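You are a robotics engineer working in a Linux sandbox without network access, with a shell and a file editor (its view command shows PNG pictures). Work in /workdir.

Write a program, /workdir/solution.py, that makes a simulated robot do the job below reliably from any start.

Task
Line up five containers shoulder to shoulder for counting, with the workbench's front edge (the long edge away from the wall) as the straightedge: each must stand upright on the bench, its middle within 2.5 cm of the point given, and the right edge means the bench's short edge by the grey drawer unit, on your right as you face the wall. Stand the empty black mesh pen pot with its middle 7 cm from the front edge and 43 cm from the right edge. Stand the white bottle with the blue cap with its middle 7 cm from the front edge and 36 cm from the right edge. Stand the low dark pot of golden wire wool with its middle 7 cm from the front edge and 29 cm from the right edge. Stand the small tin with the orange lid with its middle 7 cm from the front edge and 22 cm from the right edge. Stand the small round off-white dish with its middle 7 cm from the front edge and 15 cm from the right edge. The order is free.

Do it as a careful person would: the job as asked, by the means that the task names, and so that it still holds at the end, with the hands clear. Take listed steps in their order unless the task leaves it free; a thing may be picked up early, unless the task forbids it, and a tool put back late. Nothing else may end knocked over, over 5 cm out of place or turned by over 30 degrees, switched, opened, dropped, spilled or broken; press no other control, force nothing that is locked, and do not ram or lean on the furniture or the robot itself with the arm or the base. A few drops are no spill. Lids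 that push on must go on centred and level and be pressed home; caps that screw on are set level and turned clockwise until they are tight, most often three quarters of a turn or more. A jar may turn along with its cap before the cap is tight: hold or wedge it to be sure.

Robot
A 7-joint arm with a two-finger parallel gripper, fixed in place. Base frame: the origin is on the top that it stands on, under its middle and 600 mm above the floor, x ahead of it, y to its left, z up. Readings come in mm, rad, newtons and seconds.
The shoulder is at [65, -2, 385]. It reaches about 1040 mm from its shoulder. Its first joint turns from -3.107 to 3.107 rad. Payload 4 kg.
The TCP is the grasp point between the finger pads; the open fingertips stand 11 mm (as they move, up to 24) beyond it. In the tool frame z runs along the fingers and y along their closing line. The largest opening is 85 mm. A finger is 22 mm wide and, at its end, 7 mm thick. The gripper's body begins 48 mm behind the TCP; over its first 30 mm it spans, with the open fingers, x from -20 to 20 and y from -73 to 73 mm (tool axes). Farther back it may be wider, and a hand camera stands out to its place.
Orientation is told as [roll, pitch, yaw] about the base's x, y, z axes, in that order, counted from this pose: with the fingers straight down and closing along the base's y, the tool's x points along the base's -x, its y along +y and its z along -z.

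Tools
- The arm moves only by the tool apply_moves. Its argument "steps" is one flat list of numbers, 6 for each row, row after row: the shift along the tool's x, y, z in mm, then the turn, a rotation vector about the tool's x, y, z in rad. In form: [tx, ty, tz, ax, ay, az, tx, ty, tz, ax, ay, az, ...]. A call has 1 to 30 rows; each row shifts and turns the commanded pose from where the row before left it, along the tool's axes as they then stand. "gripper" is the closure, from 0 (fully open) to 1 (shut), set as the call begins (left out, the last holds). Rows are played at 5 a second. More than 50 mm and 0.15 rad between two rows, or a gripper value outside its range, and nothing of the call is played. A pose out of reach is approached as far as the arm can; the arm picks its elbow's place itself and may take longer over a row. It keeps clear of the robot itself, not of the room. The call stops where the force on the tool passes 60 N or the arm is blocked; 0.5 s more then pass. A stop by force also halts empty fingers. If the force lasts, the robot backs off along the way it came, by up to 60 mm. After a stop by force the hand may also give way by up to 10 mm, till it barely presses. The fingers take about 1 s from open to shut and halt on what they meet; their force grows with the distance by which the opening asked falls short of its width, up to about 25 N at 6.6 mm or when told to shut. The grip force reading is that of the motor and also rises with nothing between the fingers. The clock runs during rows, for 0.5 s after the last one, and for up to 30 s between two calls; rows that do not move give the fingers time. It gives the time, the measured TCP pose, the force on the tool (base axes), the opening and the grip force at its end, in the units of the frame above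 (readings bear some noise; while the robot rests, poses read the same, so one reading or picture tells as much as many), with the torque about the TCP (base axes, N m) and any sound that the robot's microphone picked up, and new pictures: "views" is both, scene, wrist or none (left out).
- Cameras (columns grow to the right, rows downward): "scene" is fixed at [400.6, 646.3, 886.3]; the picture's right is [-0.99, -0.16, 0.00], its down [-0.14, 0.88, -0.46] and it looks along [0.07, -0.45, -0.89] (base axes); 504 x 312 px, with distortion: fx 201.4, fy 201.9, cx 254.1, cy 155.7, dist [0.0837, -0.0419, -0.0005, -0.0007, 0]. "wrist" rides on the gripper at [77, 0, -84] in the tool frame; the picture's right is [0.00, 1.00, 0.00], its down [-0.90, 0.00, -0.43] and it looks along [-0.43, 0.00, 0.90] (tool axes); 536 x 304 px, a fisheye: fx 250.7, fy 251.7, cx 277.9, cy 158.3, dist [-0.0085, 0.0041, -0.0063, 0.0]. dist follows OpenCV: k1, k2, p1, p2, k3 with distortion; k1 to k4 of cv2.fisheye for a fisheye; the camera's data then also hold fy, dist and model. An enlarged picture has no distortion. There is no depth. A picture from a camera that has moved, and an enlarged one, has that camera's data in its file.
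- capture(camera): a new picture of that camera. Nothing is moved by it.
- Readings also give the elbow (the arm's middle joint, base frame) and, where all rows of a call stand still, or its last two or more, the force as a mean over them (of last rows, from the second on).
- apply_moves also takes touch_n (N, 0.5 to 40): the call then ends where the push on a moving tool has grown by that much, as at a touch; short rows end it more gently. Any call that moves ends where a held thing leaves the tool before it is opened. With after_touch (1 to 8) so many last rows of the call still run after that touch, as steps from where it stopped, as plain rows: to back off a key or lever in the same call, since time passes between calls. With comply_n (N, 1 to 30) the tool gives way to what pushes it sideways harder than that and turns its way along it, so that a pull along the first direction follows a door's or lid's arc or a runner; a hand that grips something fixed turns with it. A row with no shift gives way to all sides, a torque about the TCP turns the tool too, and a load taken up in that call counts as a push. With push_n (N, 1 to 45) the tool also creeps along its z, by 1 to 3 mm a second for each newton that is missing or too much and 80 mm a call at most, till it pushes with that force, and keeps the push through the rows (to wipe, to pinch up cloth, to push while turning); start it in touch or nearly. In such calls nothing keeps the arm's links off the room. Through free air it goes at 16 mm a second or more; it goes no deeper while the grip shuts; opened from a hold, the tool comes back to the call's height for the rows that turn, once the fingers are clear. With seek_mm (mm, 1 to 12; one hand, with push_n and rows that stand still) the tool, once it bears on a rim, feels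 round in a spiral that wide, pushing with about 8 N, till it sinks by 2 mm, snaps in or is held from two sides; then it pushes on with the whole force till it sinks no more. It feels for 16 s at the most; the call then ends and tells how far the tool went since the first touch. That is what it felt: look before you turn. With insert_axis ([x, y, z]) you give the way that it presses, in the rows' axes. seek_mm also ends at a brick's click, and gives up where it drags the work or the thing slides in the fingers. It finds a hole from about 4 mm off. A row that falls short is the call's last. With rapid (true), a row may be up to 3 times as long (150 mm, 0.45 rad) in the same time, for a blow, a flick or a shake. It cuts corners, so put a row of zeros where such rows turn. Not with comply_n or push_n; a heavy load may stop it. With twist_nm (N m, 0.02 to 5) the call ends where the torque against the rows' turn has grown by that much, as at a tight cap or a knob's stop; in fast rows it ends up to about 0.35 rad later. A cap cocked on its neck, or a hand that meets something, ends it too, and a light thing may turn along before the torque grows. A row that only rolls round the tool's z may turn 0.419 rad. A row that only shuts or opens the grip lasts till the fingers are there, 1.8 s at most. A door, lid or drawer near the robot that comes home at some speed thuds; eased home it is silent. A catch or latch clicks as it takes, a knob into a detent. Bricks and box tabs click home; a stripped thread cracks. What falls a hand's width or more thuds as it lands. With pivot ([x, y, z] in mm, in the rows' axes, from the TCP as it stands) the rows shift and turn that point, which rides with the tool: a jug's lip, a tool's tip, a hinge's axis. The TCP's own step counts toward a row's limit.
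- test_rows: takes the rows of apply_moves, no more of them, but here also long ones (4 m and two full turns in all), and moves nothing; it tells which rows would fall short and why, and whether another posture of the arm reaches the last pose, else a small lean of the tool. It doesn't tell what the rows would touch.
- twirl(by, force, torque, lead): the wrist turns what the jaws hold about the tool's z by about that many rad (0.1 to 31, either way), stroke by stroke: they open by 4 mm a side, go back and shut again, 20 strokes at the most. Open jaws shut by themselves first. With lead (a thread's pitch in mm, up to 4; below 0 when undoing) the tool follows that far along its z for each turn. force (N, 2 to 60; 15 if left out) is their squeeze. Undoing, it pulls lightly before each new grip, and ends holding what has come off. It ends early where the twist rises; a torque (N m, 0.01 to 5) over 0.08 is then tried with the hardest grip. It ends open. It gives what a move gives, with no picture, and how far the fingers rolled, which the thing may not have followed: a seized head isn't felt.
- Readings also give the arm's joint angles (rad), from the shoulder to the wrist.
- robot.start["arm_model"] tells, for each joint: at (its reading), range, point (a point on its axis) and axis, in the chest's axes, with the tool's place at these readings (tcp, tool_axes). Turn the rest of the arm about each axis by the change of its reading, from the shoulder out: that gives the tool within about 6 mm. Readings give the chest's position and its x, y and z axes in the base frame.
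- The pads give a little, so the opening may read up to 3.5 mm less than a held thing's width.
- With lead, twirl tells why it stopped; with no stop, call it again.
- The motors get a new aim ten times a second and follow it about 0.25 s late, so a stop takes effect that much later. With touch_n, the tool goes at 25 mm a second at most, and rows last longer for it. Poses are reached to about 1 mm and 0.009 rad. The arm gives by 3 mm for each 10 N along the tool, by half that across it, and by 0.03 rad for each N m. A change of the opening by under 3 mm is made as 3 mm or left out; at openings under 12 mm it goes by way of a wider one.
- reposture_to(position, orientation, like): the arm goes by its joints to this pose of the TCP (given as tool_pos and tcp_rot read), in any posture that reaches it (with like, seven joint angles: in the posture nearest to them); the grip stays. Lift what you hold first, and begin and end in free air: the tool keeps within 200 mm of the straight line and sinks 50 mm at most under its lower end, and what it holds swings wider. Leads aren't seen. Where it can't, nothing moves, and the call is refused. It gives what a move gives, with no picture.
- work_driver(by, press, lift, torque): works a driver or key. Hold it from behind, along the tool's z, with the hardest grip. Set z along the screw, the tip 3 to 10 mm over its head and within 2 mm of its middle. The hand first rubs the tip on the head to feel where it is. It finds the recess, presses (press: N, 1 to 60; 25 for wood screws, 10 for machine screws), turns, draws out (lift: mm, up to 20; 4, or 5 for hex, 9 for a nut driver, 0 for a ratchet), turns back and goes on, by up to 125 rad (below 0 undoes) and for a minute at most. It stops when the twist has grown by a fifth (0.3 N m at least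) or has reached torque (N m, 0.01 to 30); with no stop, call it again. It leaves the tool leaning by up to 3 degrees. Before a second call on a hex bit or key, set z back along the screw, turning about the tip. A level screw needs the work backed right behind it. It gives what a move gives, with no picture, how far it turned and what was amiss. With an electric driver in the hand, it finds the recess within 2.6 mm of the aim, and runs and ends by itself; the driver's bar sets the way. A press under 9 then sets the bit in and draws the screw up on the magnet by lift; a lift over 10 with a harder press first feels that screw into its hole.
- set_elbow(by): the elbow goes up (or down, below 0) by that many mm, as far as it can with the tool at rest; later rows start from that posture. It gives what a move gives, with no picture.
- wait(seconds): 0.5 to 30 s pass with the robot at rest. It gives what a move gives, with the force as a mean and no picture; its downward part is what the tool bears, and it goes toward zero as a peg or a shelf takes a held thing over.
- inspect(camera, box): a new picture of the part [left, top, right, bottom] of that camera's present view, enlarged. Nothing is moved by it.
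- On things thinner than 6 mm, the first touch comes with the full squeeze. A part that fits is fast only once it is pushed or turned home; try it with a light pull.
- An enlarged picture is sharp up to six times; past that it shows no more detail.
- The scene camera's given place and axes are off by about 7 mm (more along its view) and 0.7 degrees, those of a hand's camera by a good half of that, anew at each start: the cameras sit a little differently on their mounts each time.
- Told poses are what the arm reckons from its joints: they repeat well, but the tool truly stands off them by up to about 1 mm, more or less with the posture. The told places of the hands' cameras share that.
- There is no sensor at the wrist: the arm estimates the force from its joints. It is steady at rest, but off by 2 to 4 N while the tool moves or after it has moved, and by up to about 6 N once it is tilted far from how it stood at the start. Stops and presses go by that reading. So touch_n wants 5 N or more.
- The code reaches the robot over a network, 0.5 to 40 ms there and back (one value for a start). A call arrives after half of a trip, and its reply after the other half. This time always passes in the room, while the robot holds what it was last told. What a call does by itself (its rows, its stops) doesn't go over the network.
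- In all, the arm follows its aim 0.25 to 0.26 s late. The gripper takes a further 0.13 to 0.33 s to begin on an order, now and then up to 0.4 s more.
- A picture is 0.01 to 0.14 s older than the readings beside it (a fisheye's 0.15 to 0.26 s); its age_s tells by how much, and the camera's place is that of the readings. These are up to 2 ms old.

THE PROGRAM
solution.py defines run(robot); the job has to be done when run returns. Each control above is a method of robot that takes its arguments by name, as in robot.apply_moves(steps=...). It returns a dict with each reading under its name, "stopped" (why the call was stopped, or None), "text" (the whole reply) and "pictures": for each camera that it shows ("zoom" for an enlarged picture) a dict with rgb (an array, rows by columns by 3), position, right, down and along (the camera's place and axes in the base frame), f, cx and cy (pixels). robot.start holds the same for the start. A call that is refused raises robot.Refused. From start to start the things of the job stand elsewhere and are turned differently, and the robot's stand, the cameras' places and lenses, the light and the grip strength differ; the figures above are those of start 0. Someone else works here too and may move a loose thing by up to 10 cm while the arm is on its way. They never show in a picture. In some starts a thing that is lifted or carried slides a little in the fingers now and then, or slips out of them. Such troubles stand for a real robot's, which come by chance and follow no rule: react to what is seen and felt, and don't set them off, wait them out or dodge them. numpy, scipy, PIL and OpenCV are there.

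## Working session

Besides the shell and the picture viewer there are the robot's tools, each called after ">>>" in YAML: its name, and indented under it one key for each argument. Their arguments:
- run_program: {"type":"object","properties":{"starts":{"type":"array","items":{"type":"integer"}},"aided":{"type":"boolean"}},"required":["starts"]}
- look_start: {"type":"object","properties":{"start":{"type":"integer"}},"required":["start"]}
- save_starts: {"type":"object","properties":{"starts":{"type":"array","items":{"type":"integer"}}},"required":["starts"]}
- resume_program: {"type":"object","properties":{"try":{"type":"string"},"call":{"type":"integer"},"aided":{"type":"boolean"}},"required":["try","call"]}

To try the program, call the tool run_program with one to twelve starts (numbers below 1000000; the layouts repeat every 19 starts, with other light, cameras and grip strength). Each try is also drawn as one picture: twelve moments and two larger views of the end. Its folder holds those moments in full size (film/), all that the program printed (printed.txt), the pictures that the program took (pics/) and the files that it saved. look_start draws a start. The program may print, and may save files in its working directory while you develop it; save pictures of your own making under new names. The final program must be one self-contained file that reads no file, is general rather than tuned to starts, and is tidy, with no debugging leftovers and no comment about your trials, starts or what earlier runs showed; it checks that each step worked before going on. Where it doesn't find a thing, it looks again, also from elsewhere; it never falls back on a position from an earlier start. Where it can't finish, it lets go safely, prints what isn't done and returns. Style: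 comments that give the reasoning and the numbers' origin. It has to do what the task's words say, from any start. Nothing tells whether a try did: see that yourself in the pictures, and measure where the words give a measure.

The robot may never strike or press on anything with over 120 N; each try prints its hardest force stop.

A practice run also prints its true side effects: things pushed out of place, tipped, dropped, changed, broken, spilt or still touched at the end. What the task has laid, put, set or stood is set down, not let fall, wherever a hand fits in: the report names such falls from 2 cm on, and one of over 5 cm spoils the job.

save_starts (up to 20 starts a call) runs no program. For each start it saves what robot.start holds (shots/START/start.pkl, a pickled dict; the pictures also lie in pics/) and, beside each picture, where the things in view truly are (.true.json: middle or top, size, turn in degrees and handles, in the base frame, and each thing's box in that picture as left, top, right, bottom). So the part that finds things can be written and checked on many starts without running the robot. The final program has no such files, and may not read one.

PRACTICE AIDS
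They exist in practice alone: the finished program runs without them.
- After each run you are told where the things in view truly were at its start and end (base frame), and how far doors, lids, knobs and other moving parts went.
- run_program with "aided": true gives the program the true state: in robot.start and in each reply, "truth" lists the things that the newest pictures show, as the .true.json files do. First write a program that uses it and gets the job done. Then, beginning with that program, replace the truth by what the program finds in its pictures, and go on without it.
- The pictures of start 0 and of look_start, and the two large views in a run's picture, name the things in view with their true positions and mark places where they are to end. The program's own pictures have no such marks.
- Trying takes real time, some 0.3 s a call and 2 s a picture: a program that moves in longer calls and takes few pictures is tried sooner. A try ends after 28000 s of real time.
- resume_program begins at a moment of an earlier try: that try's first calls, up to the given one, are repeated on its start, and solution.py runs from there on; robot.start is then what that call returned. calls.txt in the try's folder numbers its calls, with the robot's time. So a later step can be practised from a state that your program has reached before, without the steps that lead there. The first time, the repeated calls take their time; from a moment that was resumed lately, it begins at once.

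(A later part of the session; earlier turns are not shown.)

```bash
cd /workdir; cat dev/p1_head.py dev/p2_see.py
```

```text
"""Line up five containers along the workbench's front edge.

The hand camera does all the seeing. The program calibrates it on the fingertips, finds the
bench's edges and the containers, and then moves one container at a time: it plans a grasp and
a low way round the clutter, watches the container until the fingers are about it, sets it down
by touch and measures where it stands. Whatever is not on its point is taken up again.

Lengths are in mm and angles in rad. A pose is [x, y, z, heading, lean]: the TCP in the base
frame, the compass direction in which the fingers point, and their angle from straight down.
The jaws always close level, with the camera on the upper side.
"""
from dataclasses import dataclass

import cv2
import numpy as np
from scipy import ndimage
from scipy.optimize import least_squares
from scipy.sparse.csgraph import dijkstra
from scipy.spatial.transform import Rotation

# ---------------------------------------------------------------------------- the job

BENCH_Z = 160.0       # a 760 mm bench, seen from the robot's 600 mm stand
BENCH_DEPTH = 1000.0  # from its front edge to its back edge
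ROW_V = 70.0          # the row's distance from the front edge, as the task gives it
UP = np.array([0.0, 0.0, 1.0])


@dataclass(frozen=True)
class Edge:
    """A circle on a container at which a picture channel changes."""
    radius: float
    height: float
    side: str     # where it shows: "far" from the camera, "near" to it or "all" round
    channel: str
    kind: str     # going outward the channel "rises", "falls" or has a "ridge"


@dataclass(frozen=True)
class Container:
    name: str
    row_u: float        # its point's distance from the right edge, as the task gives it
    tiers: tuple        # its outline as stacked cylinders: (radius, top)
    grips: tuple        # heights to hold it at, best first: above its centre of mass
    edges: tuple

    @property
    def radius(self):
        return self.tiers[0][0]

    @property
    def height(self):
        return self.tiers[-1][1]


# The sizes are the containers' own, measured on enlarged pictures. The bottle is held by its
# body and not by the cap; the others flare toward the top and are held across rim or lid.
PEN_POT = Container("pen pot", 430.0, ((40.5, 98.0),), (88.0, 94.0), (
    Edge(40.7, 96.0, "far", "light", "rises"), Edge(38.2, 89.5, "far", "light", "falls"),
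    Edge(41.0, 4.5, "far", "light", "rises")))
BOTTLE = Container("bottle", 360.0, ((23.0, 88.0), (14.5, 114.0)), (60.0, 70.0, 80.0), (
    Edge(14.5, 114.0, "far", "blue", "falls"), Edge(14.0, 95.5, "near", "blue", "falls")))
WOOL_POT = Container("wool pot", 290.0, ((34.0, 32.0),), (25.0, 30.0), (
    Edge(33.6, 30.3, "far", "light", "rises"), Edge(32.0, 0.0, "near", "light", "rises")))
TIN = Container("tin", 220.0, ((27.0, 38.0),), (28.0, 33.0, 38.0), (
    Edge(26.7, 38.0, "far", "warmth", "falls"), Edge(26.5, 29.5, "near", "warmth", "falls")))
DISH = Container("dish", 150.0, ((33.0, 25.0),), (24.0, 28.0, 32.0), (
    Edge(32.0, 25.0, "all", "light", "ridge"),))
# The hand leans in from the robot's side, so the row is best filled from its far end.
CONTAINERS = (PEN_POT, BOTTLE, WOOL_POT, TIN, DISH)


class Trouble(Exception):
    """A step did not work out; the hand has to let go and look again."""


# ---------------------------------------------------------------------------- hand and arm

OPEN = 85.0
FINGERS_DOWN = np.diag([-1.0, 1.0, -1.0])  # the tool's axes where roll, pitch and yaw are zero


def turn(vector):
    return Rotation.from_rotvec(vector).as_matrix()


def wrap(angle):
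    return (angle + np.pi) % (2 * np.pi) - np.pi


def compass(angle):
    """Level unit vectors."""
    angle = np.asarray(angle, float)
    return np.stack([np.cos(angle), np.sin(angle), np.zeros_like(angle)], -1)


def on_bench(xy, height=0.0):
    return np.array([xy[0], xy[1], BENCH_Z + height])


def tool_axes(heading, lean):
    """The tool's x, y and z as columns."""
    heading, lean = np.broadcast_arrays(heading, lean)
    ahead, cos, sin = compass(heading), np.cos(lean)[..., None], np.sin(lean)[..., None]
    return np.stack([cos * ahead + sin * UP, np.cross(ahead, UP), sin * ahead - cos * UP], -1)


def tool_of(reading):
    axes = Rotation.from_euler("xyz", reading["tcp_rot"]).as_matrix() @ FINGERS_DOWN
    return np.array(reading["tool_pos"], float), axes


def finger_boxes(opening):
    """Fingers and palm as (low corner, high corner) in the tool frame.

    Each finger swings on 57 mm links, which takes its tip from 11 mm beyond the TCP when open
    to 24 mm when shut. The other sizes are the data sheet's, or read off side views.
    """
    half = opening / 2
    tip = np.sqrt(57.15 ** 2 - (half - 4.9) ** 2) - 32.0
    pad = [(-11, half, tip - 38), (11, half + 7.5, tip)]
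    back = [(-13.5, half + 5, tip - 50), (13.5, half + 14, tip - 20)]
    knuckle = [(-19.5, half + 1, tip - 59), (19.5, half + 15, tip - 42)]
    link = [(-19.5, half - 10, tip - 70), (19.5, half + 1, tip - 50)]
    boxes = [np.array([(-20, -max(half + 30.5, 62), -80), (20, max(half + 30.5, 62), -48)])]
    for box in np.array([pad, back, knuckle, link], float):
        boxes += [box, np.sort(box * [1, -1, 1], axis=0)]
    return boxes


# ---------------------------------------------------------------------------- pictures

class View:
    """One picture of the hand camera, with the pose of that camera and of the hand."""

    def __init__(self, picture, reading, mount, cast=None):
        self.picture, self.reading = picture, reading
        self.tcp, self.tool = tool_of(reading)
        self.opening = float(reading["gripper_width"])
        self.set_mount(mount)
        rgb = picture["rgb"].astype(np.float32)
        grey = rgb.mean(-1)
        if cast is None:
            # The bench is grey and fills the bright part of any view from above, so it tells
            # the camera's colour cast. Clipped pixels tell nothing.
            good = (rgb.max(-1) < 250) & (grey > 0.5 * np.percentile(grey, 90))
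            cast = np.median(rgb[good] / grey[good, None], axis=0)
        self.cast = cast
        rgb = rgb / cast / np.percentile(grey, 80)
        red, green, blue = np.moveaxis(rgb.astype(np.float32), -1, 0)
        self.channels = {"light": (red + green + blue) / 3,  # about 1 on the bench
                         "warmth": (red - blue) / (red + blue + 0.2),
                         "blue": blue - green}

    def set_mount(self, mount):
        """Correct the told camera pose by a shift and a rotation vector in the tool's axes."""
        told = np.array([self.picture[key] for key in ("right", "down", "along")]).T
        self.origin = self.picture["position"] + self.tool @ mount[:3]
        self.axes = turn(self.tool @ mount[3:]) @ told

    def project(self, points):
        """Columns and rows of base-frame points; far outside where the lens can't see them."""
        lens = self.picture
        x, y, z = np.moveaxis((points - self.origin) @ self.axes, -1, 0)
        radial = np.hypot(x, y) + 1e-9
        angle = np.arctan2(radial, z)
        if lens.get("model") == "fisheye":
            bend = 1 + sum(k * angle ** (2 * i + 2) for i, k in enumerate(lens["dist"]))
            scale = angle * bend / radial
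        else:
            scale = 1 / np.maximum(z, 1e-3)
        column = lens["cx"] + lens["f"] * x * scale
        row = lens["cy"] + lens.get("fy", lens["f"]) * y * scale
        return np.where(angle < 1.04, column, -1e4), row  # the image circle ends at 1.07 rad

    def hidden(self, points):
        """Whether the hand stands between the camera and these points."""
        eye = (self.origin - self.tcp) @ self.tool
        rays = ((points - self.origin) @ self.tool).astype(np.float32) + np.float32(1e-6)
        inverse = [1 / rays[..., i] for i in range(3)]
        hidden = np.zeros(rays.shape[:-1], bool)
        for low, high in finger_boxes(self.opening):
            enter, leave = np.float32(0), np.float32(1)
            for i in range(3):
                a = np.float32(low[i] - 1.5 - eye[i]) * inverse[i]
                b = np.float32(high[i] + 1.5 - eye[i]) * inverse[i]
                enter = np.maximum(enter, np.minimum(a, b))
                leave = np.minimum(leave, np.maximum(a, b))
            hidden |= enter < leave
        return hidden

    def sample(self, points, channels, mask_hand=True):
        """The channels at a 2-D array of points, NaN where the picture doesn't show them."""
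        column, row = (a.astype(np.float32) for a in self.project(points))
        if mask_hand:
            column[self.hidden(points)] = -1e4
        return [cv2.remap(self.channels[name], column, row, cv2.INTER_LINEAR,
                          borderValue=float("nan")) for name in channels]

    def pixel_size(self, point):
        return np.linalg.norm(point - self.origin) / self.picture["f"]


def ring_mean(image, cell, inner, outer, fold=0):
    """Each cell's mean over a ring about it; NaN where less than half of the ring is seen.

    With a fold it gives, as a complex number, the part that repeats so often round the ring.
    """
    def summed(values, kernel):
        return cv2.filter2D(values.astype(np.float32), -1, kernel, borderType=cv2.BORDER_CONSTANT)

    reach = int(outer / cell) + 1
    x, y = cell * np.mgrid[-reach:reach + 1, -reach:reach + 1]
    ring = (np.hypot(x, y) >= inner) & (np.hypot(x, y) <= outer)
    ring, phase, values = ring / ring.sum(), fold * np.arctan2(y, x), np.nan_to_num(image)
    total, seen = summed(values, ring * np.cos(phase)), summed(np.isfinite(image), ring)
    if fold:
        total = total - 1j * summed(values, ring * np.sin(phase))
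    return np.where(seen > 0.5, total / np.maximum(seen, 0.5), np.nan)


def ramp(value, low, high):
    return np.clip((value - low) / (high - low), 0, 1)


def likeness(view, thing, feet, cell):
    """How well the picture fits this container standing at each of a grid of places, 0 to 1.

    The picture is laid onto the level of the container's top, where it is a circle of known
    size from any side. The limits lie between the container's colours and the bench's.
    """
    def level(height):
        return view.sample(feet + height * UP, ("light", "warmth"))

    def ring(image, inner, outer, fold=0):
        return ring_mean(image, cell, inner, outer, fold)

    if thing is BOTTLE:    # a small blue disc with no blue around it
        blue = ramp(view.sample(feet + 106 * UP, ("blue",))[0], 0.08, 0.22)
        return ring(blue, 0, 12) * (1 - ramp(ring(blue, 22, 32), 0.1, 0.45))
    if thing is TIN:       # a plain orange disc, with neither orange nor a black rim around it
        light, warmth = level(35)
        orange, dark = ramp(warmth, 0.12, 0.3), ramp(-light, -0.45, -0.3)
        speckle = np.abs(light - cv2.GaussianBlur(light, (0, 0), 5 / cell)) / (light + 0.01)
        return (ring(orange, 0, 24) * (1 - ramp(ring(speckle, 0, 16), 0.025, 0.06))
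                * (1 - ramp(ring(orange, 31, 37), 0.05, 0.6))
                * (1 - ramp(ring(dark, 26, 33), 0.25, 0.6)))
    if thing is WOOL_POT:  # a golden disc inside a black rim
        light, warmth = level(28)
        return (ring(ramp(warmth, 0.12, 0.3), 0, 21)
                * ramp(ring(ramp(-light, -0.55, -0.35), 29, 34), 0.2, 0.8))
    if thing is PEN_POT:   # a thin dark rim, high above a dark disc
        light = level(94)[0]
        beside = (ring(light, 26, 32) + ring(light, 45, 51)) / 2
        foot = ring(ramp(-level(2)[0], -0.6, -0.4), 0, 34)
        return ramp(1 - ring(light, 36.5, 40.5) / beside, 0.05, 0.45) * ramp(foot, 0.5, 0.9)
    # The dish is as grey as the bench: all that marks it is shading that runs in rings, whereas
    # the bench's grain runs straight. Slopes are capped so that faint ones count as well.
    light, warmth = level(22)
    smooth = cv2.GaussianBlur(np.log(light + 0.05), (0, 0), 1.5 / cell)
    slope = (np.gradient(smooth, axis=0) + 1j * np.gradient(smooth, axis=1)) / cell
    doubled = np.nan_to_num(slope) ** 2 / np.nan_to_num(np.abs(slope) ** 2 + 0.006 ** 2, nan=1)
    rings = np.real(ring(doubled.real, 23, 36, 2) + 1j * ring(doubled.imag, 23, 36, 2))
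    foreign = np.maximum(ramp(np.abs(warmth), 0.1, 0.2), ramp(-light, -0.45, -0.3))
    return ramp(rings, 0.1, 0.5) * (1 - ramp(ring(foreign, 0, 33), 0.05, 0.3))


def edge_points(view, thing, foot, axes, span):
    """Where the picture shows the container's edges, within span of where they are expected.

    Gives the rays to the points found, their circles' radii and heights, and the share of the
    outline that was open to view.
    """
    outward = compass(np.linspace(0, 2 * np.pi, 72, endpoint=False)) @ axes.T
    blur = max(0.9 * view.pixel_size(foot + thing.height * UP), 0.35)
    step = blur / 3
    count = int((span + 5 * blur) / step)
    offsets = step * np.arange(-count, count + 1)
    rays, circles, visible, total = [], [], 0, 0
    for edge in thing.edges:
        circle = foot + edge.height * axes[:, 2] + edge.radius * outward
        facing = np.sum((view.origin - circle) * outward, axis=1) > 0
        chosen = {"near": facing, "far": ~facing, "all": facing | ~facing}[edge.side]
        if not chosen.any():
            continue
        points = circle[chosen, None] + offsets[:, None] * outward[chosen, None]
        profile, = view.sample(points, (edge.channel,))
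        if edge.kind == "ridge":
            width = max(blur, 0.8) / step
            bent = np.log(ndimage.uniform_filter1d(np.nan_to_num(profile, nan=1), 3, 0) + 0.05)
            bent[np.isnan(profile)] = np.nan
            response = -ndimage.gaussian_filter1d(bent, width, order=2, truncate=3) * width ** 2
            least = 0.004
        else:
            response = ndimage.gaussian_filter1d(profile, 3, order=1, truncate=3) * 3
            response *= 1 if edge.kind == "rises" else -1
            least = 0.025
        total += len(points)
        visible += np.isfinite(response[:, count]).sum()
        response = np.nan_to_num(response, nan=np.inf)
        inner = response[:, 1:-1]
        peak = (inner > response[:, :-2]) & (inner >= response[:, 2:]) & (inner > least)
        peak &= np.isfinite(inner) & (np.abs(offsets[1:-1]) <= span)
        best = np.argmax(np.where(peak, inner, 0), axis=1) + 1
        for i in np.flatnonzero(peak.any(axis=1)):
            before, top, after = response[i, best[i] - 1:best[i] + 2]
            between = step * 0.5 * (before - after) / (before - 2 * top + after)
            rays.append(points[i, best[i]] + between * outward[chosen][i] - view.origin)
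            circles.append((edge.radius, edge.height))
    return np.reshape(rays, (-1, 3)), np.reshape(circles, (-1, 2)), visible, total


def edge_misses(view, rays, circles, foot, axis):
    """By how much each ray passes outside its circle, for a container with this foot and axis."""
    centres = foot + circles[:, 1:] * axis - view.origin
    hits = rays * ((centres @ axis) / (rays @ axis))[:, None]
    return np.linalg.norm(hits - centres, axis=1) - circles[:, 0]


@dataclass
class Fit:
    foot: np.ndarray  # the middle of the container's underside
    tip: float        # its turn about the jaws' closing line
    support: float    # the share of its visible edges that lie where the fit puts them
    visible: float    # the share of its edges that is open to view


def fit_outline(view, thing, foot, span, held=False):
    """Fit a container's edges, starting within span of its foot.

    One that stands can only be elsewhere on the bench. One that is held can also have slid up
    or down, or have tipped about the closing line.
    """
    foot, hinge, tip = np.array(foot, float), view.tool[:, 1], 0.0
    # An edge is found to 0.8 pixels, but blur moves a step by another half, unlike a ridge.
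    pixels = 0.8 if thing.edges[0].kind == "ridge" else 1.3
    near = max(0.9, pixels * view.pixel_size(foot + thing.height * UP))

    def placed(change):
        if not held:
            return foot + [change[0], change[1], 0], 0.0
        return foot + change[:3], tip + change[3] / 100

    for width in (span, max(span / 2, 3 * near), 3 * near):
        rays, circles, visible, total = edge_points(view, thing, foot, turn(hinge * tip), width)
        if len(rays) < 12:
            return Fit(foot, tip, 0.0, visible / total)

        def misses(change):
            new_foot, new_tip = placed(change)
            axis = turn(hinge * new_tip)[:, 2]
            # A rim alone tells little about the tip, which is seldom more than a few degrees.
            return np.r_[edge_misses(view, rays, circles, new_foot, axis), 0.02 * change[:3],
                         30 * new_tip]

        change = least_squares(misses, np.zeros(4 if held else 2), loss="cauchy",
                               f_scale=width / 4, max_nfev=20).x
        agree = np.sum(np.abs(misses(change)[:len(rays)]) < near)
        foot, tip = placed(change)
    return Fit(foot, tip, min(agree / max(visible, 1), 1.0), visible / total)


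def search(views, thing, corners):
    """Where a container stands in the box about these corners: (merit, xy), best first.

    A flat look-alike seems to be at another place from each side, so the views are averaged.
    The best places then have to show the container's outline in the view that is nearest.
    """
    cell = 2.0
    x, y = np.meshgrid(*(np.arange(a - 50, b + 50, cell)
                         for a, b in zip(np.min(corners, 0), np.max(corners, 0))), indexing="ij")
    feet = np.stack([x, y, np.full_like(x, BENCH_Z)], -1)
    total, weights = 0, []
    for view in views:
        score = likeness(view, thing, feet, cell)
        # In views flatter than 25 degrees, rims run together with what lies behind them.
        slope = (view.origin[2] - BENCH_Z - thing.height) / (
            np.hypot(x - view.origin[0], y - view.origin[1]) + 1)
        weights.append(np.isfinite(score) * ramp(slope, np.tan(0.44), 1.2))
        # Views disagree by up to 4 mm.
        total = total + weights[-1] * ndimage.maximum_filter(np.nan_to_num(score), 5)
    score = cv2.GaussianBlur(total / np.maximum(np.sum(weights, axis=0), 0.1), (0, 0), 1.5)
    found = []
    for _ in range(3):
        best = np.unravel_index(np.argmax(score), score.shape)
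        if score[best] < 0.25:
            break
        fits = [(fit_outline(view, thing, feet[best], 8.0), view.pixel_size(feet[best]))
                for view, weight in zip(views, weights) if weight[best] > 0]
        if fits:
            fit, _ = max(fits, key=lambda pair: pair[0].support * pair[0].visible / pair[1])
            found.append((score[best] * fit.support, fit.foot[:2]))
        score[np.hypot(x - x[best], y - y[best]) < 35] = 0
    return sorted(found, key=lambda place: -place[0])
```

```bash
cd /workdir; cat dev/p8_job.py
```

```text
# ---------------------------------------------------------------------------- doing the job

SURE = 0.55        # the merit of a sighting: look-alikes stay under it, containers well over
REDO = 12.0        # a container that is off its point by more is moved again
ALLOWED = 21.0     # the task's 25 mm, less what the measurement can be off
MOST_ROUNDS = 45   # five moves, with ample room for fresh looks and second goes
MOST_SURVEYS = 5
# Places (u, v) that together show the reachable part of the bench, and the hand's lean for each.
SURVEY = (((150, 560), 0.25), ((420, 600), 0.6), ((680, 540), 0.8), ((680, 260), 0.8),
          ((430, 130), 0.5), ((170, 160), 0.35))


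def viewpoint(xy, lean, swing=0.0, height=230.0):
    """A pose from which the camera sees this place just over the fingertips."""
    heading = bearing(xy) + swing
    camera = tool_axes(heading, lean) @ [77, 0, -84]
    tcp = on_bench(xy, height) - camera * [1, 1, 0]
    # The camera looks 0.44 rad back from the fingers; the place is put 0.1 rad above its axis.
    tcp -= compass(heading) * (height + camera[2]) * np.tan(lean - 0.34)
    return within_reach([*tcp, heading, lean])


def shifted(pose, xy):
    return pose + [xy[0], xy[1], 0, 0, 0]


class Job:
    def __init__(self, robot):
        self.robot, self.arm = robot, Arm(robot)
        self.mount, self.cast = np.zeros(6), None
        self.bench = self.room = None
        self.places = {}   # where each container was last seen standing
        self.surveys = 0
        self.holding = False

    # ------------------------------------------------------------------------ looking

    def look(self):
        picture = self.robot.capture(camera="wrist")["pictures"]["wrist"]
        return View(picture, self.arm.reading, self.mount, self.cast)

    def travel(self, pose):
        """Take the empty hand up, and over everything to a pose high above the bench."""
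        here = self.arm.pose
        if here[2] < BENCH_Z + HOVER - 5:
            self.arm.move(at_height(here, HOVER), speed=60)
        if here[2] < BENCH_Z + OVERHEAD - 5:
            self.arm.move(within_reach(at_height(self.arm.pose, OVERHEAD)))
        if self.arm.reading["gripper_width"] < OPEN - 2:
            self.arm.set_opening(OPEN)
        try:
            self.arm.reposture(within_reach(at_height(pose, max(OVERHEAD, pose[2] - BENCH_Z))))
        except self.robot.Refused:
            self.arm.go(within_reach(at_height(pose, OVERHEAD)))
        self.arm.go(pose)

    def find_bench(self):
        """Look down from high up, all round if need be, until the front right corner shows."""
        for heading in (0.2, 0.8, -0.4, 1.4, -1.0, 2.0, -1.6):
            self.travel(np.array([*(SHOULDER + 420 * compass(heading))[:2], BENCH_Z + 360,
                                  heading, 0.35]))
            view = self.look()
            self.bench = fit_bench([view], rough_bench([view]))
            if self.bench is not None:
                self.cast = view.cast
                return view
        raise Trouble("the bench's front right corner is not to be seen")

    def survey(self):
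        """Look the bench over, each time from other places, and find everything afresh."""
        views = [] if self.bench else [self.find_bench()]
        side = (0, 1, -1, 0.5, -0.5)[self.surveys]
        self.surveys += 1
        for i, (uv, lean) in enumerate(SURVEY):
            pose = viewpoint(self.bench.xy(np.add(uv, 50 * side)), lean, 0.4 * side)
            (self.arm.go if i else self.travel)(pose)
            views.append(self.look())
        if not self.mount.any():
            self.mount = calibrate(views)
            for view in views:
                view.set_mount(self.mount)
            self.bench = fit_bench(views, self.bench) or self.bench
        corners = self.bench.xy([(0, 0), (950, 0), (0, 850), (950, 850)])
        self.places.clear()
        for thing in CONTAINERS:
            for merit, xy in search(views, thing, corners):
                if SURE / 2 < merit < SURE:
                    self.travel(viewpoint(xy, 0.7, height=200))
                    merit, xy = self.sighting(self.look(), thing, xy, 20)
                if merit >= SURE:
                    self.places[thing] = xy
                    break
        self.room = Room(self.bench, views, self.places)

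    @staticmethod
    def sighting(view, thing, xy, span):
        return (search([view], thing, [xy - span, xy + span]) or [(0.0, xy)])[0]

    def refresh(self, view, target=None):
        """Update the containers' places from a view; gives those that it shows.

        Anything may have been moved by 100 mm since it was last seen. A far view overrules an
        earlier measurement only where they differ by more than that view can be off.
        """
        seen = set()
        for thing, old in self.places.items():
            merit, xy = self.sighting(view, thing, old, 130)
            if merit >= SURE:
                seen.add(thing)
                ray = on_bench(xy, thing.height) - view.origin
                error = 0.014 * (ray @ ray) / -ray[2]  # twice the mount's doubt in angle
                if thing is target or np.linalg.norm(xy - old) > error:
                    self.places[thing] = xy
        return seen

    def find_again(self, thing):
        """Look for a container from two sides; if it doesn't show, it counts as lost."""
        for lean, swing in ((0.6, 0.0), (0.5, 0.5)):
            self.travel(viewpoint(self.places[thing], lean, swing, height=200))
            if thing in self.refresh(self.look(), thing):
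                return
        del self.places[thing]

    def measure_close(self, thing):
        """Measure a container that should be at or between the fingers."""
        fit = fit_outline(self.look(), thing, on_bench(self.places[thing]), 6.0)
        if fit.support < 0.45:
            raise Trouble("it is no longer where it stood")
        self.places[thing] = fit.foot[:2]

    def measure_held(self, thing, hang):
        """Where the held container's foot is relative to the TCP, given where it was."""
        if abs(self.arm.reading["gripper_width"] - 2 * thing.radius) > 5:
            raise Trouble("it slipped out of the fingers")
        view = self.look()
        fit = fit_outline(view, thing, view.tcp + view.tool @ hang, 8.0, held=True)
        # At 0.2 rad even the bottle still rocks back onto its foot when it is let go.
        if fit.support < 0.4 or abs(fit.tip) > 0.2:
            raise Trouble("it has shifted in the fingers")
        return (fit.foot - view.tcp) @ view.tool

    # ------------------------------------------------------------------------ moving one

    def take(self, plan):
        """Close the fingers on the container; False if things no longer stand as planned."""
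        thing, stance, arm = plan.thing, plan.take, self.arm
        planned = dict(self.places)

        def following(pose):
            return shifted(pose, self.places[thing] - planned[thing])

        def as_planned():
            if thing not in self.refresh(self.look(), thing):
                raise Trouble("it is not where it was seen")
            return all(np.linalg.norm(self.places[each] - xy) < 6 for each, xy in planned.items())

        self.travel(within_reach(at_height(stance.hover, OVERHEAD)))
        arm.go(stance.hover, speed=120)
        if not as_planned():
            return False
        if stance.opening < OPEN:
            arm.set_opening(stance.opening)
        arm.go(following(stance.entry), speed=80)
        self.measure_close(thing)
        # A look at each step lets the fingers centre, and stops them if the container is gone.
        for share in (0.7, 0.35, 0.0):
            arm.go(following(stance.grip + share * stance.back), speed=25, touch=8)
            self.measure_close(thing)
        if np.linalg.norm(arm.pose[:2] - self.places[thing]) > 4:
            raise Trouble("it is not between the fingers")
        self.holding = True
        if abs(arm.set_opening(0) - 2 * thing.radius) > 5:
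            raise Trouble("the fingers did not close on it")
        return True

    def carry(self, plan):
        """Take the held container along its route; gives how far it hangs below the TCP."""
        thing, arm = plan.thing, self.arm
        position, axes = tool_of(arm.reading)
        hang = (on_bench(self.places[thing]) - position) @ axes
        grip_height = plan.take.grip[2] - BENCH_Z

        def go_with_foot(pose, speed):
            """Move so that the container, however it sits by now, is where the plan has it."""
            nonlocal hang
            slide = tool_axes(*pose[3:]) @ hang + grip_height * UP
            if np.linalg.norm(slide) > 12:
                raise Trouble("it has slid too far in the fingers")
            try:
                arm.go(pose - [*slide, 0, 0], speed)
            finally:
                self.places[thing] = arm.pose[:2]
            hang = self.measure_held(thing, hang)

        go_with_foot(np.r_[self.places[thing], plan.route[0, 2:]], 30)
        for start, end in zip(plan.route, plan.route[1:]):
            # A slide is seen only in a picture, so one is taken every 120 mm.
            for pose in np.linspace(start, end, int(np.linalg.norm(end - start) / 120) + 2)[1:]:
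                go_with_foot(pose, 70)
        go_with_foot(at_height(plan.route[-1], grip_height + 10), 30)
        return -(tool_axes(*plan.route[-1, 3:]) @ hang)[2]

    def put(self, plan, depth):
        """Lower the container until the bench bears it, let go and draw back."""
        thing, stance, arm = plan.thing, plan.put, self.arm
        # 6 N is just above the force reading's drift; 6 mm too deep would press with 20 N.
        arm.move(at_height(arm.pose, depth - 6), speed=8, touch=6)
        if arm.pose[2] - BENCH_Z - depth > 6:
            raise Trouble("it met something above the bench")
        arm.set_opening(stance.opening)
        self.holding = False
        self.places[thing] = stance.grip[:2]
        arm.go(arm.pose + stance.back, speed=40)
        arm.go(at_height(arm.pose, HOVER), speed=100)
        if thing not in self.refresh(self.look(), thing):
            raise Trouble("it does not show where it was set down")

    def let_go(self, thing):
        """Set down what the fingers may still hold, and open them just enough to rise."""
        if self.holding and self.arm.reading["gripper_width"] > 10:
            self.arm.move(at_height(self.arm.pose, thing.grips[0] - 6), speed=12, touch=6)
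        if self.holding:
            self.arm.set_opening(min(2 * thing.radius + 14, OPEN))
        self.holding = False

    def move(self, plan):
        try:
            if self.take(plan):
                self.put(plan, self.carry(plan))
        except (Trouble, self.robot.Refused) as trouble:
            print(f"The {plan.thing.name}: {trouble}. Looking again.")
            self.let_go(plan.thing)
            self.find_again(plan.thing)

    # ------------------------------------------------------------------------ the whole row

    def miss(self, thing):
        """How far a container stands from its point."""
        if thing not in self.places:
            return np.inf
        return np.linalg.norm(self.bench.uv(self.places[thing]) - (thing.row_u, ROW_V))

    def goal(self, thing):
        """Its point, or up to 6 mm beside it where a neighbour stands closer than it should."""
        offsets = np.mgrid[-6:7, -2:3].reshape(2, -1).T
        places = self.bench.xy(offsets + (thing.row_u, ROW_V))
        cramped = np.maximum(6 - self.room.room_for(thing, places), 0)
        return places[np.argmin(np.linalg.norm(offsets, axis=1) + 2 * cramped)]

    def next_plan(self, pending):
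        """The first pending container that can be carried low, else a move that makes room."""
        for thing in pending:
            plan = plan_move(self.room, thing, self.goal(thing), LIFTS[:2])
            if plan:
                return plan
        for thing in pending:
            plan = self.make_room(thing)
            if plan:
                return plan
        for thing in pending:
            plan = plan_move(self.room, thing, self.goal(thing), LIFTS[2:])
            if plan:
                return plan
        return None

    def make_room(self, thing):
        """A plan that parks this or a nearby container, such that this one can then be moved."""
        spots = self.bench.xy(np.mgrid[100:800:30, ROW_V + 110:600:30].reshape(2, -1).T)
        ends = np.array([self.places[thing], self.bench.xy((thing.row_u, ROW_V))])
        for other, xy in list(self.places.items()):
            if np.linalg.norm(ends - xy, axis=1).min() > 150:
                continue
            # Any lean reaches 550 to 750 mm from the shoulder, and the open hand needs 35 mm.
            away = np.linalg.norm(spots[:, None] - [xy, SHOULDER[:2]], axis=-1)
            costs = (away[:, 0] + 3 * np.maximum(np.abs(away[:, 1] - 650) - 100, 0)
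                     + 10 * np.maximum(35 - self.room.room_for(other, spots), 0)
                     + 1e4 * (np.linalg.norm(spots[:, None] - ends, axis=-1).min(axis=1) < 120))
            spot = spots[np.argmin(costs)]
            self.places[other] = spot
            helps = plan_move(self.room, thing, self.goal(thing), LIFTS[:2])
            self.places[other] = xy
            plan = helps and plan_move(self.room, other, spot, LIFTS[:2])
            if plan:
                return plan
        return None

    def check_row(self):
        """Measure the whole row from above, and singly what that view doesn't show."""
        middle = self.bench.xy((np.mean([thing.row_u for thing in CONTAINERS]), ROW_V))
        self.travel(viewpoint(middle, 0.45, -0.5))
        seen = self.refresh(self.look())
        for thing in [thing for thing in self.places if thing not in seen]:
            self.find_again(thing)

    def work(self):
        self.survey()
        for _ in range(MOST_ROUNDS):
            # A container that isn't accounted for could be in the way of any move.
            if len(self.places) < len(CONTAINERS) and self.surveys < MOST_SURVEYS:
                self.survey()
                continue
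            pending = [thing for thing in CONTAINERS if REDO < self.miss(thing) < np.inf]
            plan = self.next_plan(pending)
            if plan:
                self.move(plan)
                continue
            before = [self.miss(thing) > REDO for thing in CONTAINERS]
            self.check_row()
            if before != [self.miss(thing) > REDO for thing in CONTAINERS]:
                continue
            if max(map(self.miss, CONTAINERS)) < ALLOWED or self.surveys == MOST_SURVEYS:
                return
            self.survey()


def run(robot):
    job = Job(robot)
    try:
        job.work()
    except (Trouble, robot.Refused) as trouble:
        print(f"Stopped: {trouble}.")
    for thing in CONTAINERS:
        miss = job.miss(thing)
        if miss < ALLOWED:
            print(f"The {thing.name} stands {miss:.0f} mm from its point.")
        elif miss < np.inf:
            print(f"Not done: the {thing.name} stands {miss:.0f} mm from its point.")
        else:
            print(f"Not done: the {thing.name} was not found standing upright.")
```

```bash
cd /workdir; cat dev/p3_calib.py dev/p4_bench.py dev/p5_room.py dev/p6_arm.py
```

```text
# ---------------------------------------------------------------------------- camera mount

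def pad_edges(opening):
    """Points on those edges of the pads that stand out against the bench, in the tool frame.

    Gives each point, the way its edge runs and the way out of the pad. The sizes are the pads'
    as the pictures show them: their edges are rounded, which takes 1 to 2 mm off.
    """
    inner, outer, tip, side = opening / 2 - 0.4, opening / 2 + 7.7, 9.3, 9.7
    rows = []
    for first, last, count, out in (
            ((side, inner + 2.5, tip), (side, outer - 1.5, tip), 5, (0, 0, 1)),
            ((6, inner, tip), (-6, inner, tip), 8, (0, -1, 0)),
            ((-side, inner, tip - 7), (-side, inner, tip - 32), 10, (-1, 0, 0)),
            ((side, outer, tip - 2), (side, outer, tip - 9), 5, (0, 1, 0))):
        run = np.sign(np.subtract(last, first))
        for point in np.linspace(first, last, count):
            rows += [np.array([point, run, out]) * [1, mirror, 1] for mirror in (1, -1)]
    return np.moveaxis(rows, 1, 0)


def calibrate(views):
    """The camera's true mount, from where these views show the open pads; else all zeros.

    What matters for a grasp is where a thing stands relative to the pads, so they are the best
    target. They keep their place in the picture while the background changes, and so each
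    pixel's brightest value shows them against bare bench.
    """
    view = View(views[0].picture, views[0].reading, np.zeros(6), views[0].cast)
    light = np.max([each.channels["light"] for each in views], axis=0)
    points, runs, outs = (part @ view.tool.T for part in pad_edges(view.opening))
    points = points + view.tcp

    def brightness(pixels):
        return ndimage.map_coordinates(light, [pixels[..., 1], pixels[..., 0]], order=1,
                                       mode="nearest")

    def pictured(places, directions):
        start, end = (np.stack(view.project(p), -1) for p in (places, places + directions))
        return start, (end - start) / np.linalg.norm(end - start, axis=-1, keepdims=True)

    # The mount is off by about 4 mm and 0.007 rad about each axis: search four times as far.
    shifts = np.mgrid[-16:17, -16:17, -16:17].reshape(3, -1).T @ view.tool.T
    pixels, out = pictured(points - shifts[:, None], outs)
    contrast = np.minimum(brightness(pixels + 2 * out), 0.8) - brightness(pixels - 2 * out)
    best = np.argmax(contrast.mean(axis=1))
    if contrast[best].mean() < 0.15:
        return np.zeros(6)
    pixels, out, offsets = pixels[best], out[best], np.arange(-6, 6.01, 0.25)
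    profiles = brightness(pixels[:, None] + offsets[:, None] * out[:, None])
    slope = np.maximum(np.gradient(profiles, axis=1), 0) ** 2 * (np.abs(offsets) < 4)
    found = pixels + out * ((slope @ offsets) / (slope.sum(axis=1) + 1e-9))[:, None]
    spread = np.array([4.0, 4.0, 4.0, 0.007, 0.007, 0.007])

    def misses(scaled):
        view.set_mount(scaled * spread)
        edge, run = pictured(points, runs)
        across = (found - edge)[:, 0] * run[:, 1] - (found - edge)[:, 1] * run[:, 0]
        return np.r_[across / 0.5, scaled]  # an edge is found to half a pixel

    return least_squares(misses, np.zeros(6)).x * spread


# ---------------------------------------------------------------------------- the bench

@dataclass
class Bench:
    """The task's frame: u counts from the right edge, v from the front edge."""
    corner: np.ndarray  # the front right corner
    heading: float      # the direction of u

    @property
    def axes(self):
        return compass([self.heading, self.heading - np.pi / 2])[:, :2]

    def xy(self, uv):
        return self.corner + np.asarray(uv, float) @ self.axes

    def uv(self, xy):
        return (np.asarray(xy, float) - self.corner) @ self.axes.T


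def rough_bench(views):
    """The corner with the longest steps from dark floor to light top on both of its sides.

    The front right corner is told from the others by the robot, which stands beyond the right
    edge. The dark has to last for 80 mm, which it doesn't beside most things on the bench.
    """
    cell, reach = 8.0, 1200.0
    steps = np.arange(-reach, reach, cell)
    grid = np.stack(np.meshgrid(steps, steps, indexing="ij"), -1)
    points = np.dstack([grid, np.full(grid.shape[:2], BENCH_Z)])
    mosaic = np.fmax.reduce([view.sample(points, ("light",))[0] for view in views])
    best = (-1.0, None)
    for heading in np.radians(np.arange(-180, 180, 2)):
        about_base = Bench(np.zeros(2), heading)
        rows, columns = np.moveaxis((about_base.xy(grid) + reach) / cell, -1, 0).astype(np.float32)
        light = cv2.remap(mosaic, columns, rows, cv2.INTER_NEAREST, borderValue=float("nan"))
        lengths = []
        for across in (0, 1):
            outside = np.fmax.reduce([np.roll(light, cells, across) for cells in (2, 5, 10)])
            step = np.nan_to_num(ramp(np.roll(light, -2, across) - outside, 0.1, 0.2))
            lengths.append(np.flip(np.flip(step).cumsum(1 - across)))
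        score = lengths[0] * lengths[1] * (grid[..., 0] > 0)
        corner = np.unravel_index(np.argmax(score), score.shape)
        if score[corner] > best[0]:
            best = (score[corner], Bench(about_base.xy(grid[corner]), heading))
    return best[1]


def fit_bench(views, bench):
    """Fit the right and front edges near a rough bench; None unless both of them show."""
    along = np.arange(20.0, 900.0, 15.0)
    for span in (50.0, 15.0):
        across = np.arange(-span - 12, span + 12.1, 1.0)
        grid = np.stack(np.meshgrid(along, across, indexing="ij"), -1)
        marks, sides = [], []
        for side, uv in enumerate((grid[..., ::-1], grid)):  # the right edge, the front edge
            points = np.dstack([bench.xy(uv), np.full(uv.shape[:2], BENCH_Z)])
            for view in views:
                # From beyond an edge the camera sees the top's side face, not the floor.
                if bench.uv(view.origin[:2])[side] < 0:
                    continue
                light, = view.sample(points, ("light",))
                rise = np.nan_to_num(ndimage.gaussian_filter1d(light, 3, order=1))
                for i, j in enumerate(np.argmax(rise[:, 12:-12], axis=1) + 12):
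                    if (rise[i, j] > 0.02 and light[i, j + 12] > 0.65
                            and view.pixel_size(points[i, j]) < 3):
                        marks.append(points[i, j, :2])
                        sides.append(side)
        if min(sides.count(0), sides.count(1)) < 10:
            return None

        def misses(guess):
            return Bench(guess[:2], guess[2]).uv(marks)[np.arange(len(marks)), sides]

        result = least_squares(misses, [*bench.corner, bench.heading], loss="cauchy",
                               f_scale=span / 5, x_scale=[1, 1, 0.002])
        bench = Bench(result.x[:2], result.x[2])
    agreeing = np.array(sides)[np.abs(result.fun) < 6]
    return bench if np.bincount(agreeing, minlength=2).min() >= 10 else None


# ---------------------------------------------------------------------------- the clutter

CELL = 5.0
MAP_SIZE = (1000, 900, 220)  # the part of the bench that the arm gets near, and the air over it


def bare_bench(view, places):
    """A picture of 1 on bare bench, 0 on other things and NaN on and about the containers."""
    light, warmth, blue = (cv2.GaussianBlur(view.channels[name], (0, 0), 0.8)
                           for name in ("light", "warmth", "blue"))
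    # Shadows and the lens's rim dim the bench to 0.65. Bright steel is as light as the bench,
    # but changes from pixel to pixel far more than its grain does.
    busy = cv2.morphologyEx(light, cv2.MORPH_GRADIENT, np.ones((3, 3))) > 0.16
    thing = (light < 0.62) | (np.abs(warmth) > 0.07) | (np.abs(blue) > 0.06) | busy
    bare = 1 - cv2.morphologyEx(thing.astype(np.float32), cv2.MORPH_CLOSE, np.ones((5, 5)))
    around = compass(np.linspace(0, 2 * np.pi, 24))
    for container, xy in places.items():
        outline = np.r_[on_bench(xy) + (container.radius + 14) * around,  # with its shadow
                        on_bench(xy, container.height + 4) + (container.radius + 7) * around]
        pixels = np.stack(view.project(outline), -1)
        pixels = pixels[pixels[:, 0] > -1000].astype(np.int32)
        if len(pixels):
            cv2.fillConvexPoly(bare, cv2.convexHull(pixels), float("nan"))
    return bare


def clutter_heights(bench, views, places):
    """A height map of all that is not a container, in cells along u and v.

    A thing can be no higher than the lowest ray that passes over it onto bare bench. That makes
    wide flat things seem higher than they are, which errs on the safe side.
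    """
    def filled(points):
        return np.fmax.reduce([view.sample(points, ("bare",))[0] for view in views]) < 0.5

    for view in views:
        view.channels["bare"] = bare_bench(view, places)
    u, v = np.mgrid[0:MAP_SIZE[0]:CELL, 0:MAP_SIZE[1]:CELL]
    feet = np.dstack([bench.xy(np.stack([u, v], -1)), np.full_like(u, BENCH_Z)])
    covered = filled(feet) & (u > 12) & (v > 12)  # the bench's own edges are no things
    for container, xy in places.items():
        covered &= np.linalg.norm(feet[..., :2] - xy, axis=-1) > container.radius + 8
    patches = ndimage.label(covered, np.ones((3, 3)))[0]
    covered &= np.bincount(patches.ravel())[patches] > 3  # lone specks are grain
    heights = np.zeros_like(u)
    if covered.any():
        levels = np.arange(0, MAP_SIZE[2] - CELL, CELL)
        solid = np.cumprod(filled(feet[covered][:, None] + levels[:, None] * UP), axis=1)
        # Thin things are carved away by a pixel's error, so none counts as under 15 mm.
        heights[covered] = np.maximum(CELL * solid.sum(axis=1), 15)
    return heights


def distance_to(container, xy, points):
    """How far the points are from a container that stands at xy."""
    radial = np.hypot(points[..., 0] - xy[0], points[..., 1] - xy[1])
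    height = points[..., 2] - BENCH_Z
    return np.minimum.reduce([
        np.hypot(np.maximum(radial - radius, 0), np.maximum(height - top, 0))
        for radius, top in container.tiers])


class Room:
    """What is in the hand's way: the containers where they were last seen, and the clutter."""

    def __init__(self, bench, views, places):
        self.bench, self.places = bench, places
        air = np.arange(0, MAP_SIZE[2], CELL) >= clutter_heights(bench, views, places)[..., None]
        self.distance = CELL * (ndimage.distance_transform_edt(air) - 0.5)

    def clearance(self, points, but):
        """How far the points are from the clutter and from all containers but one."""
        cells = np.concatenate([self.bench.uv(points[..., :2]), points[..., 2:] - BENCH_Z], -1)
        cells = np.clip(np.rint(cells / CELL).astype(int), 0, np.subtract(self.distance.shape, 1))
        gaps = self.distance[cells[..., 0], cells[..., 1], cells[..., 2]]
        for container, xy in self.places.items():
            if container is not but:
                gaps = np.minimum(gaps, distance_to(container, xy, points))
        return gaps

    def room_for(self, container, xy, lift=0.0):
        """The gap round a container whose foot is lift above these places of the bench."""
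        around = compass(np.linspace(0, 2 * np.pi, 24, endpoint=False))
        foot = np.r_[container.radius * around, container.radius / 2 * around[::3], [0 * UP]]
        centres = np.concatenate([xy, np.full_like(xy[..., :1], BENCH_Z + lift)], -1)
        return self.clearance(centres[..., None, :] + foot, container).min(-1)


# ---------------------------------------------------------------------------- the arm

# From robot.start["arm_model"]: where the shoulder's axes meet, and the three lengths.
SHOULDER = np.array([60.0, 0.0, 385.0])
UPPER_ARM, FOREARM, WRIST_TO_TCP = 420.8, 314.3, 309.5
# The wrist's distance from the shoulder: the elbow folds to 243 mm and stretches to 735 mm,
# and close to either end the arm no longer follows its aim.
STRETCH = (280.0, 724.0)
WRIST_BEND = 1.9  # joint 6 stops at 2.04 rad


def wrist_of(poses):
    """The wrist's place relative to the shoulder."""
    fingers = tool_axes(poses[..., 3], poses[..., 4])[..., 2]
    return poses[..., :3] - WRIST_TO_TCP * fingers - SHOULDER


def arm_angles(poses):
    """The base's turn, the upper arm's angle from upright and the elbow's bend, elbow up."""
    x, y, z = np.moveaxis(wrist_of(poses), -1, 0)
    square = x * x + y * y + z * z
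    bend = np.arccos(np.clip((square - UPPER_ARM ** 2 - FOREARM ** 2)
                             / (2 * UPPER_ARM * FOREARM), -1, 1))
    inner = np.arctan2(FOREARM * np.sin(bend), UPPER_ARM + FOREARM * np.cos(bend))
    return np.arctan2(y, x), np.arctan2(np.hypot(x, y), z) - inner, bend


def reach_margin(poses):
    """Roughly how many mm the poses lie within the arm's reach."""
    stretch = np.linalg.norm(wrist_of(poses), axis=-1)
    base, upper, bend = arm_angles(poses)
    forearm = tool_axes(base, np.pi - upper - bend)[..., 2]
    fingers = tool_axes(poses[..., 3], poses[..., 4])[..., 2]
    wrist_bend = np.arccos(np.clip(np.sum(forearm * fingers, -1), -1, 1))
    return np.minimum.reduce([stretch - STRETCH[0], STRETCH[1] - stretch,
                              (WRIST_BEND - wrist_bend) * WRIST_TO_TCP])


def within_reach(pose):
    """The pose, shifted level toward or away from the base until it is easy to reach."""
    pose = np.array(pose, float)
    wrist = wrist_of(pose)
    level = np.hypot(*wrist[:2])
    least, most = (np.sqrt(max(stretch ** 2 - wrist[2] ** 2, 200.0 ** 2))
                   for stretch in (STRETCH[0] + 40, STRETCH[1] - 15))
    pose[:2] += wrist[:2] * (np.clip(level, least, most) / level - 1)
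    return pose


def bearing(xy):
    """The compass direction from the shoulder."""
    xy = np.asarray(xy, float)
    return np.arctan2(xy[..., 1] - SHOULDER[1], xy[..., 0] - SHOULDER[0])


class Arm:
    """The robot, moved from pose to pose."""

    def __init__(self, robot):
        self.robot = robot
        self.reading = robot.start

    @property
    def pose(self):
        position, axes = tool_of(self.reading)
        heading = np.arctan2(axes[0, 1], -axes[1, 1])
        return np.array([*position, heading, np.arctan2(axes[2, 0], axes[2, 2] * -1)])

    def move(self, pose, speed=200.0, touch=None):
        """Go straight to a pose; tells whether the hand got there without being stopped."""
        position, axes = tool_of(self.reading)
        shift = pose[:3] - position
        spin = Rotation.from_matrix(axes.T @ tool_axes(*pose[3:])).as_rotvec()
        # Rows play at 5 a second. A turn counts as the way of a point 300 mm from its axis.
        count = int(max(np.linalg.norm(shift), 300 * np.linalg.norm(spin)) * 5 / speed) + 1
        rows = [[*(shift / count) @ axes @ turn(spin * i / count), *spin / count]
                for i in range(count)]
        rows += [[0.0] * 6] * 3  # the arm and the pictures lag by 0.25 s each
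        guard = {} if touch is None else {"touch_n": touch}
        for first in range(0, len(rows), 30):
            steps = np.ravel(rows[first:first + 30]).tolist()
            self.reading = self.robot.apply_moves(steps=steps, **guard)
            if self.reading["stopped"]:
                return False
        return np.linalg.norm(self.pose[:3] - pose[:3]) < 5

    def go(self, pose, speed=200.0, touch=None):
        """Move through what should be free air."""
        if not self.move(pose, speed, touch):
            raise Trouble(self.reading["stopped"] or "the arm fell short")

    def reposture(self, pose):
        """Go to a pose in free air by the joints, to end with the elbow straight up.

        Left to itself the arm lets its elbow wander sideways, until a wrist joint runs out.
        """
        axes = tool_axes(*pose[3:])
        base, upper, bend = arm_angles(pose)
        rest = (turn(base * UP) @ turn([0, upper + bend, 0])).T @ axes @ np.diag([-1, -1, 1])
        roll, pitch, twist = Rotation.from_matrix(rest).as_euler("ZYZ")
        if abs(roll) > np.pi / 2:
            roll, pitch, twist = wrap(roll + np.pi), -pitch, wrap(twist + np.pi)
        self.reading = self.robot.reposture_to(
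            position=pose[:3].tolist(),
            orientation=Rotation.from_matrix(axes @ FINGERS_DOWN).as_euler("xyz").tolist(),
            like=np.array([base, upper, 0, bend, -roll, pitch, -twist]).tolist())

    def set_opening(self, opening):
        """Drive the fingers to an opening; gives the one at which they came to rest."""
        self.reading = self.robot.apply_moves(steps=[0.0] * 6, gripper=1 - opening / OPEN)
        return self.reading["gripper_width"]
```

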